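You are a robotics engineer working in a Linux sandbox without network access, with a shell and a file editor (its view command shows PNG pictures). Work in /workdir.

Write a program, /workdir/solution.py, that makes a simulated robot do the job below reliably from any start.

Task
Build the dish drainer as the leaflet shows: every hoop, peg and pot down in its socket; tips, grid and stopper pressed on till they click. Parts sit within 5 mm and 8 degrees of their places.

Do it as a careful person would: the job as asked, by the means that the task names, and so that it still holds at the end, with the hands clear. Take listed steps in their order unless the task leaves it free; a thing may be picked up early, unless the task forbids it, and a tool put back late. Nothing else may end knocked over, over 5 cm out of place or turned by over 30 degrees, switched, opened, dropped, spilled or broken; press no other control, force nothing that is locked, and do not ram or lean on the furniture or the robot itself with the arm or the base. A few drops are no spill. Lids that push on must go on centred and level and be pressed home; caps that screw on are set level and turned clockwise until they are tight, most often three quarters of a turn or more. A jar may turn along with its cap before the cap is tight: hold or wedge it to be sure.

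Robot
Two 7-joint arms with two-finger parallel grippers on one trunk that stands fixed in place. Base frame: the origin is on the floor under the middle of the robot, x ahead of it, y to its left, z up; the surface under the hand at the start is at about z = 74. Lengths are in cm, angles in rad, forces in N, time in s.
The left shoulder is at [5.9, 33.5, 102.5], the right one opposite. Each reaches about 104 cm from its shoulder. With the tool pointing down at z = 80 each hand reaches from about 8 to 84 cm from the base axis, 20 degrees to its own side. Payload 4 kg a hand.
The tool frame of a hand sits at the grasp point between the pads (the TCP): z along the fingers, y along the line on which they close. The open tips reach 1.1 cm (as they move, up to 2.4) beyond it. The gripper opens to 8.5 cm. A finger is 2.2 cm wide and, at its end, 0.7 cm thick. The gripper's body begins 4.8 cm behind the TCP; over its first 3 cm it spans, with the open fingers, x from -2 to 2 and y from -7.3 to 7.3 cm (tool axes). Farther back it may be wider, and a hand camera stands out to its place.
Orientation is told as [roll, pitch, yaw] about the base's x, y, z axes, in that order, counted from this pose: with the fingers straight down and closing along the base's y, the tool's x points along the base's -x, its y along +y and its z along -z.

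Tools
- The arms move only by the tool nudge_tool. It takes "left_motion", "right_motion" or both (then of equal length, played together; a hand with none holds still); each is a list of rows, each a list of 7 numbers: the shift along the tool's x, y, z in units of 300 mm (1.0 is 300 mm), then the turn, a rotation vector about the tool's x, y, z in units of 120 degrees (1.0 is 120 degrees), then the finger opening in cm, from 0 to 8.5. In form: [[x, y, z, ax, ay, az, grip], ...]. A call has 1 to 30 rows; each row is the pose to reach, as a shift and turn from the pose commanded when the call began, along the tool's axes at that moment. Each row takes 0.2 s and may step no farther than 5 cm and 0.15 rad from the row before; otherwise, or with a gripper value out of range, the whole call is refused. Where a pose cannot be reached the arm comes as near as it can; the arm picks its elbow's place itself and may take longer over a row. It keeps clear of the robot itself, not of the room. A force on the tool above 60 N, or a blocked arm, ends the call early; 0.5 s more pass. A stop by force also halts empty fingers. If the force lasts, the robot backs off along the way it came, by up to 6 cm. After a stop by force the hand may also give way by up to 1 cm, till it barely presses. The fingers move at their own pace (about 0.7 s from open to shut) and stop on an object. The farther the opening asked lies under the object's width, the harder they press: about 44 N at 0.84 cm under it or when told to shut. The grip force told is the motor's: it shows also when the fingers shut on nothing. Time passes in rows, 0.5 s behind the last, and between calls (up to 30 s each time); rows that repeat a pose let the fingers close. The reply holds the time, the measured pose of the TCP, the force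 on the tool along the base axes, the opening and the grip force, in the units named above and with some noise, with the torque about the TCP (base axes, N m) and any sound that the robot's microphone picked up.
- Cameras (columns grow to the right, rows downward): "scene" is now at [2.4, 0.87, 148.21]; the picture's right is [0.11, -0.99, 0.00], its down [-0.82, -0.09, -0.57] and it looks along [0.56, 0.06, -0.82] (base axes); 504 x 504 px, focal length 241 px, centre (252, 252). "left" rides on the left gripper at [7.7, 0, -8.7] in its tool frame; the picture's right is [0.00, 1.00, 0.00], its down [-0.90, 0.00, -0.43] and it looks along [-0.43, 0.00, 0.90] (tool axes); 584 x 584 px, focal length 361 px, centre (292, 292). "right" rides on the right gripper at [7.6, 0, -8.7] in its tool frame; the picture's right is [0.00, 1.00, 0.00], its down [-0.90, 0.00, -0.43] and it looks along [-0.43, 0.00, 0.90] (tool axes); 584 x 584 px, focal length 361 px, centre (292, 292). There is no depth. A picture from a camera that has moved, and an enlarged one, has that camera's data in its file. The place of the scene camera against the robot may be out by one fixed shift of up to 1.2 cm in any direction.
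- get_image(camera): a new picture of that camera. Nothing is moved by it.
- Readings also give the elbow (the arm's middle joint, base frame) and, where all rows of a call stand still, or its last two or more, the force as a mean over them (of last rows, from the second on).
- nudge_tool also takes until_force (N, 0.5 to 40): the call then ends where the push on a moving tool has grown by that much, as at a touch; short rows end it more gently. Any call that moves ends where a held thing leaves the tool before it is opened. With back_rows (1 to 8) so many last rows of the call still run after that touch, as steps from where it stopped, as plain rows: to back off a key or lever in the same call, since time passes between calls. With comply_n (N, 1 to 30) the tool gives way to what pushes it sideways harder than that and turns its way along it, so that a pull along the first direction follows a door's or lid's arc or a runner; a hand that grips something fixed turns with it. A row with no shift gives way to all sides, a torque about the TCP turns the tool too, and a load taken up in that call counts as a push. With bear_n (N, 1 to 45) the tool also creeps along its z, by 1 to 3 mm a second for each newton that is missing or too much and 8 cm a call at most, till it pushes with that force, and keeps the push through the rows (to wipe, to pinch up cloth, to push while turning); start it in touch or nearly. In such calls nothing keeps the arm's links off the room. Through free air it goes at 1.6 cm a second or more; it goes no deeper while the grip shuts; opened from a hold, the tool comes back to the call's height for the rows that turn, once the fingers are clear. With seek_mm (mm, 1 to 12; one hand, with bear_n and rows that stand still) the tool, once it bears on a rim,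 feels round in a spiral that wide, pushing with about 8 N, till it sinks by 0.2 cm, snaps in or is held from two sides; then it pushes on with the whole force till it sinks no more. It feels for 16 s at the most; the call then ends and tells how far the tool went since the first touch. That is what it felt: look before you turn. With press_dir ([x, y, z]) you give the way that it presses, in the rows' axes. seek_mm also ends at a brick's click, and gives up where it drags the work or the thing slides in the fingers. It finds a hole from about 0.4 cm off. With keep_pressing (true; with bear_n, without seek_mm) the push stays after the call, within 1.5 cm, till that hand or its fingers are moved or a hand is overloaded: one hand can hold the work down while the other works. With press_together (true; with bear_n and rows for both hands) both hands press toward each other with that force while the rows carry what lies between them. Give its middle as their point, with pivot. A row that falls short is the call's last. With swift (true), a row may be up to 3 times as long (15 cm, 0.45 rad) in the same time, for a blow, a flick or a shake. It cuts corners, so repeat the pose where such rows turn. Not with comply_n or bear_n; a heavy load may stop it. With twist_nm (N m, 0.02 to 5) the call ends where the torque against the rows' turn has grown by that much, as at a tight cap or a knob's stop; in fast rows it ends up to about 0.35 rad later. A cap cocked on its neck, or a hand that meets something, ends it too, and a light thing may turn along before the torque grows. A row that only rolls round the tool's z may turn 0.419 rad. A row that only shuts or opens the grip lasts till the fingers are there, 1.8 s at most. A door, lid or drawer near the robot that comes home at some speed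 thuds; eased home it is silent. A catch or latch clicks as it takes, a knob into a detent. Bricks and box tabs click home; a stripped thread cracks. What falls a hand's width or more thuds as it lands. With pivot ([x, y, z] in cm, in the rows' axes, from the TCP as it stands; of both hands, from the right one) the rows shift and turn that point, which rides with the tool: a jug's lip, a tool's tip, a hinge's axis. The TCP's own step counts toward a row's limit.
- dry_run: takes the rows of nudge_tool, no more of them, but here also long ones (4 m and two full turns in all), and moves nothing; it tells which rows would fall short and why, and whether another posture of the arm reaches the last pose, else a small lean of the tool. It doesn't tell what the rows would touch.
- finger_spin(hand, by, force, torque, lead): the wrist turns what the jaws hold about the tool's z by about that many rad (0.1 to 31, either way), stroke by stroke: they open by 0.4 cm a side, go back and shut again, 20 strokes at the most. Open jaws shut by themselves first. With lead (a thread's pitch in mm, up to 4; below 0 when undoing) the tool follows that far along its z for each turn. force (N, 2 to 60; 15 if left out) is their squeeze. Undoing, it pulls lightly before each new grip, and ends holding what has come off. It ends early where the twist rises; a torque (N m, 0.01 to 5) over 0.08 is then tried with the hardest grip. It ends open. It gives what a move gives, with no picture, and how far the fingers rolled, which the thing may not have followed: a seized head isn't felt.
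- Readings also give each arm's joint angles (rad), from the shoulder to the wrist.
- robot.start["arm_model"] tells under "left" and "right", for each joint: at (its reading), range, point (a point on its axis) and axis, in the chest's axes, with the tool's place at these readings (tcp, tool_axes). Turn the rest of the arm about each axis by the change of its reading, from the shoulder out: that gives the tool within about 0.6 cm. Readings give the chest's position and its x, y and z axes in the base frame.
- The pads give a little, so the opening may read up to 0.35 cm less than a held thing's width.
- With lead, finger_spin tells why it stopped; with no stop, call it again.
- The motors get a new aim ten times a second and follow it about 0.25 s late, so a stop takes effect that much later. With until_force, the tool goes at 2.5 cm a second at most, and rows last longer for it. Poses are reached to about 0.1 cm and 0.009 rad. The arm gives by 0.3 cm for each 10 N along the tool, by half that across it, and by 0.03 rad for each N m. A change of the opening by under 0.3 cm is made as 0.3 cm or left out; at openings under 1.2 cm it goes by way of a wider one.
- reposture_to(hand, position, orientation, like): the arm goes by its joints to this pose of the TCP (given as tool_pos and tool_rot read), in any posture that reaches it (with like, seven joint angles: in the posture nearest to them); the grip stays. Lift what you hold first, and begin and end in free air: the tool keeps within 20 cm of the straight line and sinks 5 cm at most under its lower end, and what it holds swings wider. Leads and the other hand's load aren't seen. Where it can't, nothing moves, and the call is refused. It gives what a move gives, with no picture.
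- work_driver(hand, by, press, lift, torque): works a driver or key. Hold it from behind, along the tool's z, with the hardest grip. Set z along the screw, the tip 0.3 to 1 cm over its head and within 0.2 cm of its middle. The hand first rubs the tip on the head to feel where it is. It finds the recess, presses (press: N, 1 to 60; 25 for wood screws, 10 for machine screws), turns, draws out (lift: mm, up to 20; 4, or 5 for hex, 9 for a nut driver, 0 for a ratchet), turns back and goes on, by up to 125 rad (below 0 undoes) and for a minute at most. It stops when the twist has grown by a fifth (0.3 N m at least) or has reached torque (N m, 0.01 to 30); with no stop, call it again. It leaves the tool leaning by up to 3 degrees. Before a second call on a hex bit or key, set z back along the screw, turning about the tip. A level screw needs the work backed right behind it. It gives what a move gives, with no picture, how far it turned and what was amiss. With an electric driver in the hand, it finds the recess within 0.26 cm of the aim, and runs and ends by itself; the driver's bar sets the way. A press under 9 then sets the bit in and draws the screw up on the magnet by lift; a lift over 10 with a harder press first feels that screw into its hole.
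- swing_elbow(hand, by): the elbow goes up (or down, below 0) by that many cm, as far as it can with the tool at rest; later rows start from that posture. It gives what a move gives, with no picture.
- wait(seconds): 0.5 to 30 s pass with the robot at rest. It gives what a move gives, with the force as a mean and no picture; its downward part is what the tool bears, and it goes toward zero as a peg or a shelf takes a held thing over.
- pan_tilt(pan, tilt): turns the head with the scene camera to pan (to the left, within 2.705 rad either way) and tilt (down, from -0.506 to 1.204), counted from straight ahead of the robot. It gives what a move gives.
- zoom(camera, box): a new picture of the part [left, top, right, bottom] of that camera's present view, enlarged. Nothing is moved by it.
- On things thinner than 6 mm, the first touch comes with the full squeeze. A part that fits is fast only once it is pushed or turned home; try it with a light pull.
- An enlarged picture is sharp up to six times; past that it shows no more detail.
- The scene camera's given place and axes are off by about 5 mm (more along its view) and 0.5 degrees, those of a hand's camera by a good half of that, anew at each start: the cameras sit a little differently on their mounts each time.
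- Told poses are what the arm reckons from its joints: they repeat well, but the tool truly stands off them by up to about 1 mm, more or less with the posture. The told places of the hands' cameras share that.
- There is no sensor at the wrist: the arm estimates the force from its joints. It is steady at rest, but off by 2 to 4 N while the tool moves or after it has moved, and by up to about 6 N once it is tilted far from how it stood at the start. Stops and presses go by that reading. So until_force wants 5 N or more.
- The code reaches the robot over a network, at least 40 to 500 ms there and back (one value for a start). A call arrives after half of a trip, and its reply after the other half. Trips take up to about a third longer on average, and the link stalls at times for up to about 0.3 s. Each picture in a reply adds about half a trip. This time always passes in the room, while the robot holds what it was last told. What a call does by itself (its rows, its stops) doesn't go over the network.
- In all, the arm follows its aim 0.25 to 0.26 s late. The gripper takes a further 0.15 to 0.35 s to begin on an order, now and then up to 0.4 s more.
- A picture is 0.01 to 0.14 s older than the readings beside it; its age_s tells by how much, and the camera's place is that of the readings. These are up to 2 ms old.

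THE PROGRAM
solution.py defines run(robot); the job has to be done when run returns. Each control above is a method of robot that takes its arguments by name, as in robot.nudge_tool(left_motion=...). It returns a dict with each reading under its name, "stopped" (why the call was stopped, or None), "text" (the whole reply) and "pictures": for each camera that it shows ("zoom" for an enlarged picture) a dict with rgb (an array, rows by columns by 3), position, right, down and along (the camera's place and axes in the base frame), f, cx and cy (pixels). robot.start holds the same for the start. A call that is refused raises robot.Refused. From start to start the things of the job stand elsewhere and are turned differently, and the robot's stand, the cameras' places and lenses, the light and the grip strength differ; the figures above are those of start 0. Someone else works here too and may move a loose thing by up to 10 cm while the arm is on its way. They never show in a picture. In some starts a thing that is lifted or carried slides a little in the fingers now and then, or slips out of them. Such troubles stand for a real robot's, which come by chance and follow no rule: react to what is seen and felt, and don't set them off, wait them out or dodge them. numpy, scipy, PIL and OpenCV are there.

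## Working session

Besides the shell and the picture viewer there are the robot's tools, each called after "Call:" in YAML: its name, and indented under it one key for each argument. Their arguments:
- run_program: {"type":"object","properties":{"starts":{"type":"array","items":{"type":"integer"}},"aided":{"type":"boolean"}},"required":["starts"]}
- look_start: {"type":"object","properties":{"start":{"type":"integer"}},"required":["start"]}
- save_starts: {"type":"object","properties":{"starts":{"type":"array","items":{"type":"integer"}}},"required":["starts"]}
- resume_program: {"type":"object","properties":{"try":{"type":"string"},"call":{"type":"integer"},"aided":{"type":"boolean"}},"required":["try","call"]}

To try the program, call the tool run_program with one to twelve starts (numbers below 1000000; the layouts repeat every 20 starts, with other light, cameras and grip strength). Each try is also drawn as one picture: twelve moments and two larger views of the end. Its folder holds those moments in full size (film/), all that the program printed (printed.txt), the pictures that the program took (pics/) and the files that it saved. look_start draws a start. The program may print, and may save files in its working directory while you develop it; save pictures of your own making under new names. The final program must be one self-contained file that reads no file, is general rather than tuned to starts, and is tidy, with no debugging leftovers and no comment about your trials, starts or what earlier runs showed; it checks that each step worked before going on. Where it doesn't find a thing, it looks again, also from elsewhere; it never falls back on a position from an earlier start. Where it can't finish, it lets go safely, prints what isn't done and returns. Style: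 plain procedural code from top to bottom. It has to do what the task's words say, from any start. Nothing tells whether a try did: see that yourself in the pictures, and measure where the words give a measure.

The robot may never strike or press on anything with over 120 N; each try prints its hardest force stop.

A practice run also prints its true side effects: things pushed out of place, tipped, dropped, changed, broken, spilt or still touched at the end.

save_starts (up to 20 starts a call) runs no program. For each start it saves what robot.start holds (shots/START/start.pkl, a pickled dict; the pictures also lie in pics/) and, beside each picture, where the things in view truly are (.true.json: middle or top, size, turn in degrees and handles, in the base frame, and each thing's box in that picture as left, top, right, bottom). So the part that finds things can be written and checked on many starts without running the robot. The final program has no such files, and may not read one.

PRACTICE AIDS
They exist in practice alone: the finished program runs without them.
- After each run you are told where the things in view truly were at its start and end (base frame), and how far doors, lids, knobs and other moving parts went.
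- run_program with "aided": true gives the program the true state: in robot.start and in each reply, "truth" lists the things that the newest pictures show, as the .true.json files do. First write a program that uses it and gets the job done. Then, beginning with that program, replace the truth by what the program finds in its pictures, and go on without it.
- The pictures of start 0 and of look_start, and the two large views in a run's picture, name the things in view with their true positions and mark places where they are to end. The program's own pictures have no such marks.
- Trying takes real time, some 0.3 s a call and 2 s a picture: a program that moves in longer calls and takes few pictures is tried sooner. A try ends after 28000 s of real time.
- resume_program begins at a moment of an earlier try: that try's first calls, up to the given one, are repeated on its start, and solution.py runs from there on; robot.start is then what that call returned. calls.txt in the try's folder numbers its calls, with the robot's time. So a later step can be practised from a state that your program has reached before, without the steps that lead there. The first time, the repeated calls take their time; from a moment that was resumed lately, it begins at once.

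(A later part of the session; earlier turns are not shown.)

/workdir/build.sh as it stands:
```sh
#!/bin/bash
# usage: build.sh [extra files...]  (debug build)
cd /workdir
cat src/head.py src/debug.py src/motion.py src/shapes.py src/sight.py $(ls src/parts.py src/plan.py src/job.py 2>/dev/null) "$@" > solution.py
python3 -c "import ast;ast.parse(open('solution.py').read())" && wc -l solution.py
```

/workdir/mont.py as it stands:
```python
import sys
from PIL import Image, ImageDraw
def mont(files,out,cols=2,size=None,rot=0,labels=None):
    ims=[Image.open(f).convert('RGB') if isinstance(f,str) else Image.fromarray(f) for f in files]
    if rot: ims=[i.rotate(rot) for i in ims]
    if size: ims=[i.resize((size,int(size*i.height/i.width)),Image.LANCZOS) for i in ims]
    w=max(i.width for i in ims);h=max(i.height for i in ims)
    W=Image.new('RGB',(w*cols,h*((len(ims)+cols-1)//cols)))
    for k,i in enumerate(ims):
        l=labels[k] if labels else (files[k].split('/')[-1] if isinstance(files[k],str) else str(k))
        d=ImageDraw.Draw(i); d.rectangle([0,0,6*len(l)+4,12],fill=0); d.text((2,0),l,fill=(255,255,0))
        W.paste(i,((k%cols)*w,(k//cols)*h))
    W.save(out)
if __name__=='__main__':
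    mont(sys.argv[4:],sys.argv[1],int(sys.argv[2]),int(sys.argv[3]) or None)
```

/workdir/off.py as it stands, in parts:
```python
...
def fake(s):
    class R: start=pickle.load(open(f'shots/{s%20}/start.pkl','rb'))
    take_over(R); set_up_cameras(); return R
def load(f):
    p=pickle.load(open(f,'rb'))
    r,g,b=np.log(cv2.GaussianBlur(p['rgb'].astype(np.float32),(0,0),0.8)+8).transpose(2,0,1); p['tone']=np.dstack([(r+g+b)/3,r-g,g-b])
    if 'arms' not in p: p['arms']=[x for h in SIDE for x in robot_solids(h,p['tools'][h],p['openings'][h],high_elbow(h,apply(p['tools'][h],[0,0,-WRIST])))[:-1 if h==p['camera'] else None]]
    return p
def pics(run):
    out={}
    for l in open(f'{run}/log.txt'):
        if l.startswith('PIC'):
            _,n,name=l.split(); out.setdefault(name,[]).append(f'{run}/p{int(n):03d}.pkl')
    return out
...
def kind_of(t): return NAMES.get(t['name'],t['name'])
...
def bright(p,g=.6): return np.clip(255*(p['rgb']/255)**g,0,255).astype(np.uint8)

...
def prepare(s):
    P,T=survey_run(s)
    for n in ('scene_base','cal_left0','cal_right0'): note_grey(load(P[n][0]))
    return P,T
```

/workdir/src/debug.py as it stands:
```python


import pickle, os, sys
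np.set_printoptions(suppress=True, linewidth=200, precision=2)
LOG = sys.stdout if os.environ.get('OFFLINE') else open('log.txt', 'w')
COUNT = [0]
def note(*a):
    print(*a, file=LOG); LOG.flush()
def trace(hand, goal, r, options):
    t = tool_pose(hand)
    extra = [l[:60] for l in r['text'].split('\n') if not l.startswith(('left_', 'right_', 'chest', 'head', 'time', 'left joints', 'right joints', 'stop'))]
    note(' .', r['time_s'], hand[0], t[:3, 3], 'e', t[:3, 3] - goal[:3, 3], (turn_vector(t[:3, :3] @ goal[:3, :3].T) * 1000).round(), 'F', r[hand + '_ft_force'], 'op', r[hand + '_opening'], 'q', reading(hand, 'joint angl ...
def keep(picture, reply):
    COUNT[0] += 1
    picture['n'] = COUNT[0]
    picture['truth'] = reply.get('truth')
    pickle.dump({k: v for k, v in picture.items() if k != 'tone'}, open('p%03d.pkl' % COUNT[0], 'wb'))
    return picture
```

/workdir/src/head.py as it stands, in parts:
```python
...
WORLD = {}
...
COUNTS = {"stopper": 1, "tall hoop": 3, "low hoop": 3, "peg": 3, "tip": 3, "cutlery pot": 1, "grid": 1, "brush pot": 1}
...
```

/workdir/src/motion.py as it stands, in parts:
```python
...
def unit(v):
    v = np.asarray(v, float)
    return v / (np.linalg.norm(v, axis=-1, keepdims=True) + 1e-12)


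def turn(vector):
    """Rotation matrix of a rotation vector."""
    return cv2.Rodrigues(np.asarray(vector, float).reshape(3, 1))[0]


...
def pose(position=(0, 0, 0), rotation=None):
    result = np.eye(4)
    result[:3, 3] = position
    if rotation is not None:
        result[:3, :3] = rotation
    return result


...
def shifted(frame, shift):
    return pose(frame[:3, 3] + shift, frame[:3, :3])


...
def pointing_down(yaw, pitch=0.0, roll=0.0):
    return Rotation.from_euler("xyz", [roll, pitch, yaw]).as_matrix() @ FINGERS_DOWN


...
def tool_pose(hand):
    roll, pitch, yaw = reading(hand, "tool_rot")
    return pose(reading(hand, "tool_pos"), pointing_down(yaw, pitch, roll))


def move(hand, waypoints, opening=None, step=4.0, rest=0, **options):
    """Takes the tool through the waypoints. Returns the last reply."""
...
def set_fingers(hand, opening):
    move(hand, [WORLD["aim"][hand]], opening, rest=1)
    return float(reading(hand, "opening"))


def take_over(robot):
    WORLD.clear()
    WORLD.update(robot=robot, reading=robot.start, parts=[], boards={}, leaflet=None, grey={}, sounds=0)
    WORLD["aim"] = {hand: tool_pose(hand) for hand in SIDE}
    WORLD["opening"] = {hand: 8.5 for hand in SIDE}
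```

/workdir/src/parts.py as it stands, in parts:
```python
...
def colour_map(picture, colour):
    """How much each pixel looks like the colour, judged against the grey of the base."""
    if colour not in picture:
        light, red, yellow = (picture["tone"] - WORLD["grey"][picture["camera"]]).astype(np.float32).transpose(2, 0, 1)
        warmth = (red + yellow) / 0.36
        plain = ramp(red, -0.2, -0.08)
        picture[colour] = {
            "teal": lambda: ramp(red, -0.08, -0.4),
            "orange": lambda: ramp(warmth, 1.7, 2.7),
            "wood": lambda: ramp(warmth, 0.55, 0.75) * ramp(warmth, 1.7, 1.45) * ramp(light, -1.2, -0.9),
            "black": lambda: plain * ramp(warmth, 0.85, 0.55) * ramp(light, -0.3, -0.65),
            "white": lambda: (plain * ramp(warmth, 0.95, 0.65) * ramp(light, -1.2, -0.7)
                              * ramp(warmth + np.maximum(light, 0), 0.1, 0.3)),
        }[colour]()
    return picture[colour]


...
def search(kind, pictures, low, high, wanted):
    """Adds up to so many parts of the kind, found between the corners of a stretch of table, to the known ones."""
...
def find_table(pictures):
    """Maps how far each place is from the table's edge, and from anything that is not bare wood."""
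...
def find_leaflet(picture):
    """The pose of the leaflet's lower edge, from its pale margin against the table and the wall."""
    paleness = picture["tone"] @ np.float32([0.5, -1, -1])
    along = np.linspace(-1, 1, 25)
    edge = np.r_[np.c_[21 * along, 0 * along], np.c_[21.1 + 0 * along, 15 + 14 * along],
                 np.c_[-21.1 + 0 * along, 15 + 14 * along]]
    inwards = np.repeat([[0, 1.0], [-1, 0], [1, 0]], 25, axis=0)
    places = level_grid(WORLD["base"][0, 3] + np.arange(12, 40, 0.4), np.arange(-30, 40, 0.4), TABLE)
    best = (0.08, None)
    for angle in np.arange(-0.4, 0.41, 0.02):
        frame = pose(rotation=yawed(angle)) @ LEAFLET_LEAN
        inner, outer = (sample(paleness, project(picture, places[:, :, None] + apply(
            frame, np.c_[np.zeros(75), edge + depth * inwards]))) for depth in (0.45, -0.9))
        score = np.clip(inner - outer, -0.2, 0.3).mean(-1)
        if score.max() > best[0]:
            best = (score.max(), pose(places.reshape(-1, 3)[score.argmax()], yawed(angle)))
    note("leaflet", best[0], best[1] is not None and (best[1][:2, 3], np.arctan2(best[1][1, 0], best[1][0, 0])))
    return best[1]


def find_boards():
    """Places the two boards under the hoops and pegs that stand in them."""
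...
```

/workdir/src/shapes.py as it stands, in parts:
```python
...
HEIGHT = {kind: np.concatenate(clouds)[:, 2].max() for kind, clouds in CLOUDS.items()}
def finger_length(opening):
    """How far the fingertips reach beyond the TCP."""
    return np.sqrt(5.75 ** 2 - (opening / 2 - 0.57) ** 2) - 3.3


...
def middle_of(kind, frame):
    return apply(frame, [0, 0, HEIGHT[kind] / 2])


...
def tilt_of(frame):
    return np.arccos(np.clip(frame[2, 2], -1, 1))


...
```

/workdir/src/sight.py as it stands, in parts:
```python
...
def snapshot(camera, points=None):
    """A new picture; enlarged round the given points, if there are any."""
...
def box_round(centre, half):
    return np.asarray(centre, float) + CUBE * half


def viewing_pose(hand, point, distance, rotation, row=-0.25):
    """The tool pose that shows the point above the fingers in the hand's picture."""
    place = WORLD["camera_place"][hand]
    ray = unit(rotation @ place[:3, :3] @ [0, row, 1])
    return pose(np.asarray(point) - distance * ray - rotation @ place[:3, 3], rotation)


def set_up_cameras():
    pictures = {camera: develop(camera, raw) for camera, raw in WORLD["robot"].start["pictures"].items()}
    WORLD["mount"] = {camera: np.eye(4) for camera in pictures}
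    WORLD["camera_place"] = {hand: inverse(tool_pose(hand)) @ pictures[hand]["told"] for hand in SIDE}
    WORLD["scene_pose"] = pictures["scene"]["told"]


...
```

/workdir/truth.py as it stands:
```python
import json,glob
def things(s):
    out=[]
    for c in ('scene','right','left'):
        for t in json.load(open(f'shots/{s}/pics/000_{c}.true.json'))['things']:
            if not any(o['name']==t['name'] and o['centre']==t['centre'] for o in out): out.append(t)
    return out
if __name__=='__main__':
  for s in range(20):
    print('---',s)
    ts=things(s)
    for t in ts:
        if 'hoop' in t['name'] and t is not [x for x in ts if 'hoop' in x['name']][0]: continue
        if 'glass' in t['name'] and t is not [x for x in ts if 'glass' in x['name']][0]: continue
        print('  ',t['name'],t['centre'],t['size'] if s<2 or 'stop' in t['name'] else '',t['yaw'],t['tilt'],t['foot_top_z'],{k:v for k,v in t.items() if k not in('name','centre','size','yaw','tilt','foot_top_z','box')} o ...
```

View /workdir/v/a.png

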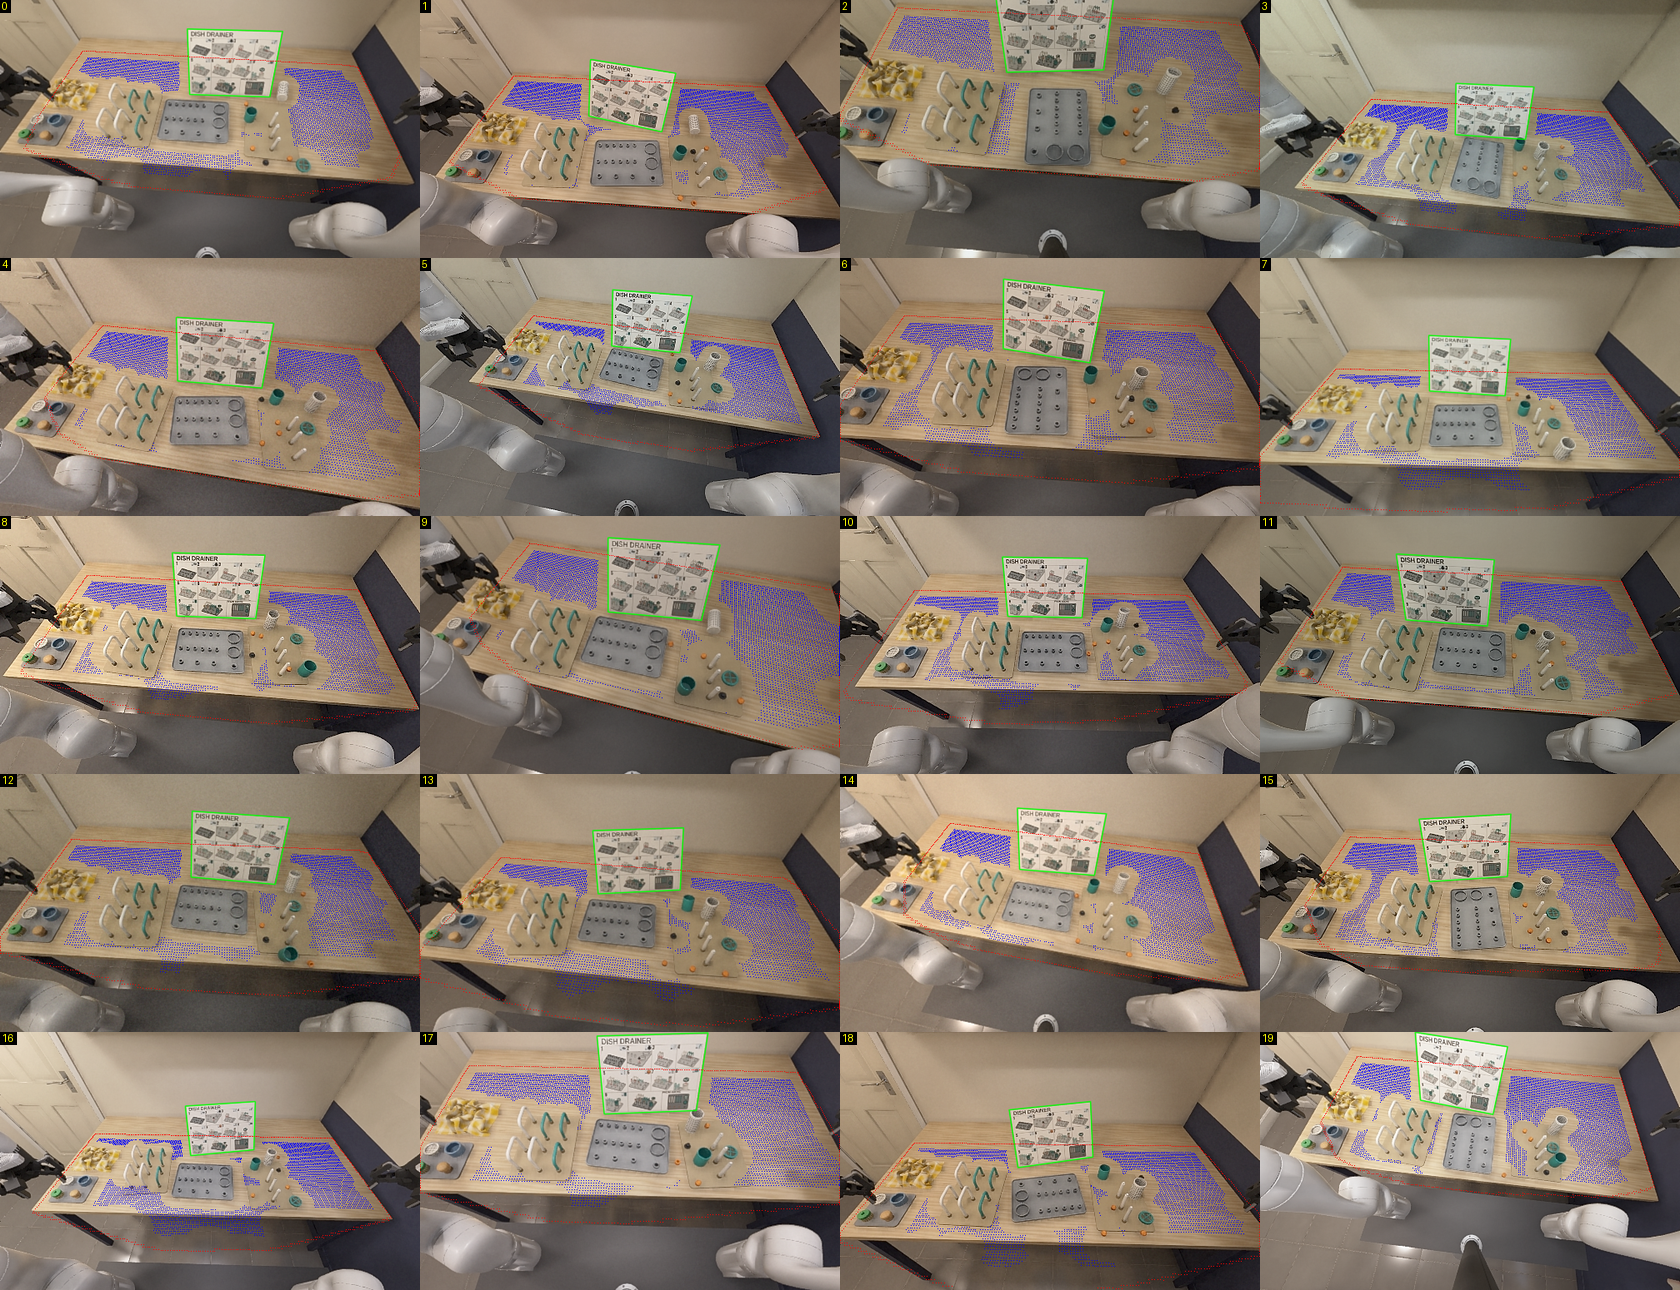

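```bash
cd /workdir; sed -i 's/ramp(warmth, 1.7, 1.45) \* ramp(light, -1.2, -0.9)/ramp(warmth, 1.7, 1.45) * ramp(light, -0.5, -0.3)/; s/np.arange(12, 40, 0.4), np.arange(-30, 40, 0.4)/np.arange(12, 40, 0.6), np.arange(-30, 40, 0.6)/' src/parts.py
cat > t8.py <<'E'
exec(open('off.py').read())
import io
V=len(sys.argv)>2
if not V: LOG=io.StringIO()
for s in eval(sys.argv[1]):
    P,T=prepare(s); p=load(P['scene'][0]); t0=time.time(); find_table([p]); WORLD['leaflet']=find_leaflet(p); c=WORLD['base'][:3,3]
    front=np.flatnonzero(WORLD['table'][:,90,0]>0)[0]-c[0]
    L=[load(P[n][0]) for n in ('scene_left','over_left0','over_left1','over_left2')]; R=[load(P[n][0]) for n in ('scene_near','scene_far','over_right0','over_right1','over_right2')]
    for k in ('low hoop','tall hoop'): search(k,L,[c[0]-22,c[1]+12],[c[0]+25,c[1]+52],3)
    lo,hi=[c[0]-28,-55],[c[0]+30,c[1]-10]
    search('peg',R,lo,hi,3); find_boards()
    for k in ('brush pot','cutlery pot','grid','tip','stopper'): search(k,R,lo,hi,COUNTS[k])
    out=[]; worst={}
    for part in WORLD['parts']:
        k=part['kind']; m=middle_of(k,part['pose']); ts=[t for t in T if kind_of(t)==k]; tl=np.degrees(tilt_of(part['pose']))
        if not ts: out.append(f"{k}? {m.round(1)} {tl:.0f} s{part['score']:.2f}"); continue
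        t=min(ts,key=lambda t:np.linalg.norm(t['centre']-m)); e=m-t['centre']
        if np.linalg.norm(e)>.25 or abs(tl-t['tilt'])>3 or part['score']<.55 or t['tilt']>2: out.append(f"{k} e{e.round(1)} {tl:.0f}/{t['tilt']} s{part['score']:.2f}")
    print(s,f'{time.time()-t0:.0f}s f{front:.0f} n',len(WORLD['parts']),'; '.join(out),flush=True)
    pickle.dump({k:WORLD[k] for k in ('parts','boards','leaflet','table')},open(f'v/world{s}.pkl','wb'))
E
python3 t8.py '[1]' v 2>&1 | tail -50
```

```text
leaflet 0.29304424 (array([60.88,  6.6 ]), np.float64(-0.17999999999999983))
  fit low hoop 0.65 0.76 [31.04 30.44 78.94] 0
  fit low hoop 0.65 0.73 [45.95 30.86 78.94] 0
  fit low hoop 0.62 0.76 [45.72 38.32 78.94] 0
  fit tall hoop 0.54 0.71 [30.79 37.89 80.59] 0
  fit tall hoop 0.54 0.67 [45.5  45.76 80.59] 0
  fit tall hoop 0.5 0.66 [30.59 45.35 80.59] 0
  fit peg 0.65 0.67 [ 26.95 -29.34  80.19] 0
  fit peg 0.64 0.71 [ 39.34 -29.36  80.2 ] 0
  fit peg 0.57 0.7 [ 33.14 -29.34  80.2 ] 0
  fit brush pot 0.7 0.98 [ 41.37 -21.39  78.1 ] 0
  fit cutlery pot 0.57 0.89 [ 60.49 -31.56  76.65] 90
  fit grid 0.37 0.8 [ 33.08 -39.78  75.31] 4
  fit tip 0.83 0.97 [ 46.39 -36.06  75.71] 0
  fit tip 0.8 0.92 [ 21.29 -20.38  74.91] 0
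  fit tip 0.78 0.97 [ 19.45 -25.62  74.91] 180
  fit stopper 0.83 0.9 [ 43.74 -28.78  76.1 ] 0
1 6s f-19 n 16 cutlery pot e[-0.  0. -0.] 90/90 s0.89; grid e[-0.   0.  -0.1] 4/0 s0.80; tip e[-0.   0.1  0. ] 180/180 s0.97
```

```bash
cd /workdir; export OMP_NUM_THREADS=1; python3 t8.py 'range(10)' > v/o1.txt 2>&1 & python3 t8.py 'range(10,20)' > v/o2.txt 2>&1; wait; cat v/o1.txt v/o2.txt | sed 's/  */ /g'
```

```text
0 8s f-25 n 16 cutlery pot e[-0.1 0. -0. ] 90/90 s0.82; grid e[-0.2 -0. 0.1] 11/8 s0.81
1 6s f-19 n 16 cutlery pot e[-0. 0. -0.] 90/90 s0.89; grid e[-0. 0. -0.1] 4/0 s0.80; tip e[-0. 0.1 0. ] 180/180 s0.97
2 6s f-18 n 16 cutlery pot e[-0.1 0.1 0.1] 12/12 s0.84; grid e[ 0.1 -0.1 -0.3] 5/0 s0.90; tip e[0.2 0.1 0.1] 18/38 s0.84; stopper? [ 45.6 -45.3 75.2] 113 s0.64
3 6s f-21 n 16 grid e[ 0.2 -0.5 -0.8] 0/0 s0.73; tip e[ 0.1 -0.1 -0. ] 135/134 s0.96; stopper? [ 62.3 -32.9 75.3] 0 s0.90
4 6s f-22 n 16 cutlery pot e[ 0.2 -0.1 0. ] 180/0 s0.76; stopper? [ 53.3 -14.8 76.1] 0 s0.81
5 6s f-26 n 16 grid e[-0.1 -0.1 -0. ] 14/12 s0.68; tip e[-0.1 -0.1 0. ] 180/180 s0.72; stopper? [ 55. -16.7 76.1] 0 s0.72
6 6s f-21 n 16 cutlery pot e[0. 0.1 0. ] 180/0 s0.78; grid e[-0. 0.1 -0.1] 16/14 s0.83; stopper? [ 48.9 -30.2 76.1] 0 s0.86
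7 6s f-21 n 16 grid e[-0. 0. 0.1] 4/0 s0.76; tip e[-0.1 0.1 0. ] 180/180 s0.96
8 6s f-21 n 16 grid e[ 0.2 -0.3 -0.8] 0/0 s0.73
9 8s f-25 n 16 cutlery pot e[ 0.2 -0. -0. ] 90/90 s0.89; tip e[ 0.2 0. -0. ] 135/135 s0.92; stopper? [ 29.5 -24.9 76.1] 0 s0.84
10 7s f-26 n 16 brush pot e[ 0.7 -0.4 -0.8] 0/0 s0.99; cutlery pot e[0.1 0. 0.2] 168/12 s0.71; tip e[-0.1 -0. 0. ] 180/180 s0.88; stopper? [ 70.6 -47.7 75.3] 0 s0.77
11 7s f-25 n 16 grid e[-0.1 -0. -0. ] 4/0 s0.78; tip e[-0.1 0. 0.1] 30/29 s0.88
12 6s f-26 n 16 brush pot e[-0.1 -0.1 -0.1] 15/14 s0.93; cutlery pot e[-0. -0.1 0.1] 167/13 s0.81; tip e[-0.1 -0. -0. ] 135/134 s0.91; stopper? [ 37.5 -20.8 76.1] 0 s0.88
13 8s f-28 n 16 peg e[-0. 0. 0.] 0/0 s0.55; brush pot e[-0.2 0. 0.3] 10/14 s0.81; grid e[ 0.5 -0.4 -0.8] 0/0 s0.55; tip e[0.1 0. 0.5] 11/0 s0.83; tip e[0.1 0.1 0.5] 11/0 s0.82; stopper? [ 51.8 -14. 76.1] 0 s0.68
14 6s f-22 n 16 cutlery pot e[-0.1 -0.1 0.1] 13/13 s0.90; grid e[ 0. -0.2 -0.3] 16/13 s0.80; tip e[-0.1 -0. -0.1] 23/26 s0.93; tip e[ 0. 0. -0.] 135/134 s0.84; stopper? [42.7 -8.5 76.1] 0 s0.82
15 6s f-20 n 16 stopper? [ 36. -37.4 76.1] 0 s0.83
16 6s f-24 n 16 tip e[-0. -0.1 0. ] 180/180 s0.98
17 6s f-23 n 16 grid e[-0. 0.1 -0. ] 0/0 s0.52; tip e[0. 0.1 0. ] 180/180 s0.99; stopper? [ 48.9 -23.1 76.1] 0 s0.77
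18 6s f-24 n 16 grid e[-0.1 -0.1 -0.2] 4/0 s0.80; tip e[ 0.2 -0.1 -0.5] 147/35 s0.82; stopper? [ 71.6 -43.9 75.2] 113 s0.69
19 6s f-21 n 16 grid e[ 0.1 -0.2 -0.2] 4/0 s0.82; stopper? [ 29.8 -31.7 76.1] 0 s0.87
```

```bash
cd /workdir; python3 - <<'E'
exec(open('off.py').read())
ims=[];labs=[]
for n in ('grid_side','grid_under','tip_side','tip_under','stopper_side','stopper_under','peg_side','cut_under'):
    d=pickle.load(open(f'runs/006_start4/{n}.pkl','rb')); 
    if n=='grid_side': print(type(d),[type(x) for x in d] if not isinstance(d,dict) else list(d))
    raw=d if isinstance(d,dict) else d[0]
    ims.append(bright(raw,.7)); labs.append(n)
mont(ims,'v/a.png',4,440,labels=labs)
E
```

```text
<class 'tuple'> [<class 'dict'>, <class 'str'>, <class 'dict'>, <class 'list'>]
```

View /workdir/v/a.png

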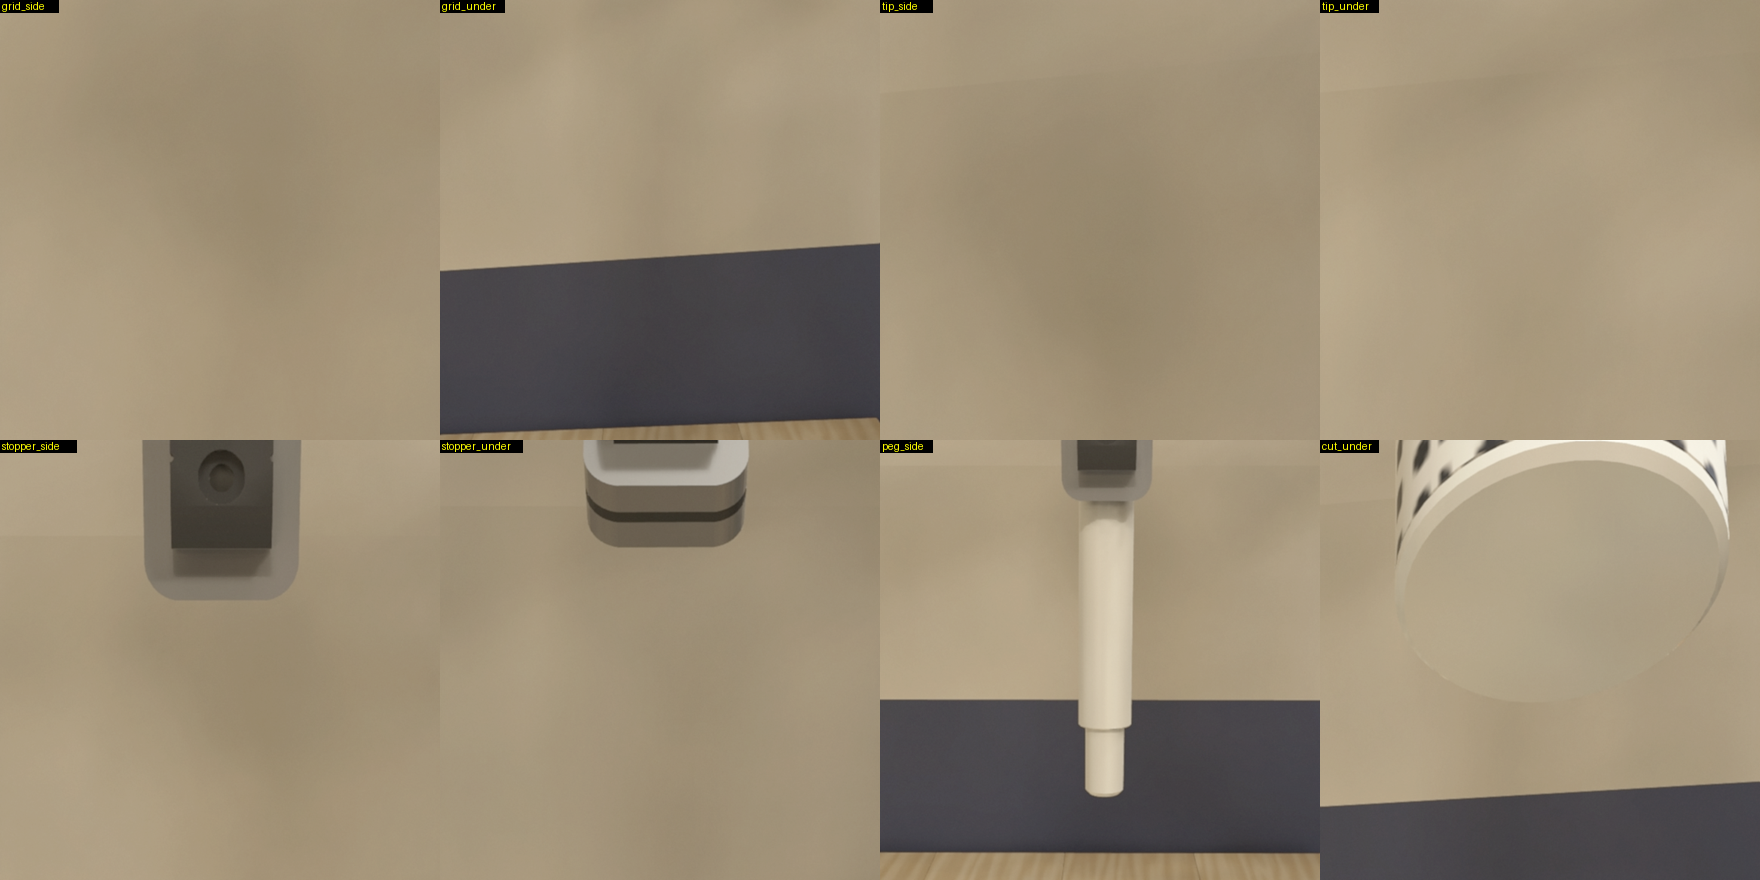

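```bash
cd /workdir; cat > exp2.py <<'E'

def run(robot):
    take_over(robot); set_up_cameras()
    X = np.array([48, -14, 100.])
    R = turn([-1.15, 0, 0]) @ pointing_down(np.pi / 2)
    move('right', [pose([45, -30, 104], pointing_down(-1.0))], step=4.8)
    move('left', [pose([45, 30, 105], pointing_down(1.5)), viewing_pose('left', X, 30, R, -0.3)], step=4.8, rest=1)
    d = unit(X - (tool_pose('left') @ WORLD['camera_place']['left'])[:3, 3]); el = np.arcsin(-d[2])
    for name, foot, width, hold in (('stopper', [46.3, -15.2, 74.8], 2.8, 1.9), ('tip', [57.9, -20.1, 74.8], 2.1, 0.7), ('grid', [57.8, -37.6, 74.8], 6.0, 0.75)):
        R0 = pointing_down(-np.pi * (1.0 if name != 'tip' else 0.5)); w = 1.6 if name == 'stopper' else width
        G = pose(np.array(foot) + [0, 0, hold + finger_length(w)], R0)
        move('right', [pose([*G[:2, 3], 98], R0)], width + 1); move('right', [shifted(G, [0, 0, 3])], rest=1); move('right', [G], step=1, until_force=10)
        note(name, set_fingers('right', 0)); move('right', [pose([*G[:2, 3], 98], R0), pose([48, -22, 101], pointing_down(-4.0))])
        for a in (el, el + 0.9):
            Rr = turn([a, 0, 0]) @ pointing_down(-1.5 * np.pi)
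            move('right', [pose(X - Rr[:, 2] * (finger_length(w) + hold - HEIGHT[name] / 2), Rr)], rest=1)
            note('PIC', snapshot('left', box_round(X, width / 2 + 0.4))['n'], name)
        move('right', [pose([48, -22, 101], pointing_down(-4.0)), pose([*G[:2, 3], 98], R0), shifted(G, [0, 0, 0.1])]); set_fingers('right', width + 1); move('right', [pose([*G[:2, 3], 98], R0)])
E
./build.sh exp2.py
```

```text
959 solution.py
```

Call:
run_program:
  starts: [8]

```text
start 8: the program ran to its end; ended at 91 s after 39 calls; force stops 0; side effects: none; picture: runs/011_start8/film.png
truly, at the start (base frame, cm): drainer base middle [48.4, 5.0, 75.3], turned -89.0 degrees; tall hoop middle [41.4, 47.0, 80.6], turned -94.0 degrees; tall hoop middle [56.3, 46.0, 80.6], turned -94.0 degrees; tall hoop middle [40.8, 39.6, 80.6], turned -94.0 degrees; low hoop middle [55.8, 38.5, 78.9], turned -94.0 degrees; low hoop middle [40.3, 32.1, 78.9], turned -94.0 degrees; low hoop middle [55.3, 31.0, 78.9], turned -94.0 degrees; glass peg middle [38.0, -27.2, 80.2], turned -86.0 degrees; glass peg middle [44.2, -26.9, 80.2], turned -86.0 degrees; glass peg middle [50.4, -26.5, 80.2], turned -86.0 degrees; cutlery pot middle [64.9, -24.5, 79.7], turned -43.0 degrees; brush pot middle [40.0, -37.8, 78.1], turned 65.0 degrees; peg tip middle [57.9, -20.1, 75.7], turned -101.0 degrees; peg tip middle [59.3, -16.1, 75.7], turned -66.0 degrees; peg tip middle [40.6, -31.4, 75.7], turned -133.0 degrees; cutlery grid middle [57.8, -37.6, 75.4], turned -58.0 degrees
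truly, at the end (base frame, cm): drainer base middle [48.4, 5.0, 75.3], turned -89.0 degrees; tall hoop middle [41.4, 47.0, 80.6], turned -94.0 degrees; tall hoop middle [56.3, 46.0, 80.6], turned -94.0 degrees; tall hoop middle [40.8, 39.6, 80.6], turned -94.0 degrees; low hoop middle [55.8, 38.5, 78.9], turned -94.0 degrees; low hoop middle [40.3, 32.1, 78.9], turned -94.0 degrees; low hoop middle [55.3, 31.0, 78.9], turned -94.0 degrees; glass peg middle [38.0, -27.2, 80.2], turned -86.0 degrees; glass peg middle [44.2, -26.9, 80.2], turned -86.0 degrees; glass peg middle [50.4, -26.5, 80.2], turned -86.0 degrees; cutlery pot middle [64.9, -24.5, 79.7], turned -43.0 degrees; brush pot middle [40.0, -37.8, 78.1], turned 65.0 degrees; peg tip middle [57.9, -20.2, 75.7], turned -101.0 degrees; peg tip middle [59.3, -16.1, 75.7], turned -66.0 degrees; peg tip middle [40.6, -31.4, 75.7], turned -133.0 degrees; cutlery grid middle [57.8, -37.6, 75.4], turned -57.0 degrees
```

```bash
cd /workdir; grep -v '^ \.' runs/011_start8/log.txt | tr '\n' ' '; python3 - <<'E'
exec(open('off.py').read())
fake(8); ims=[]
for n,fs in pics('runs/011_start8').items():
  for f in fs:
    p=load(f); im=bright(p,.6); k=p['f']/30; print(n,round(k,1),end=' ')
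    for i in range(-30,31):
        x=int(292+i*k*.1); cv2.line(im,(x,0),(x,14 if i%5==0 else 6),(255,0,0)); cv2.line(im,(0,x),(14 if i%5==0 else 6,x),(255,0,0))
    ims.append(im)
mont([ims[i] for i in (0,2,4,1,3,5)],'v/a.png',3)
E
```

```text
stopper 1.56 PIC 1 stopper PIC 2 stopper tip 2.03 PIC 3 tip PIC 4 tip grid 5.87 PIC 5 grid PIC 6 grid stopper 72.1 stopper 72.2 tip 72.2 tip 72.2 grid 57.0 grid 56.9 
```

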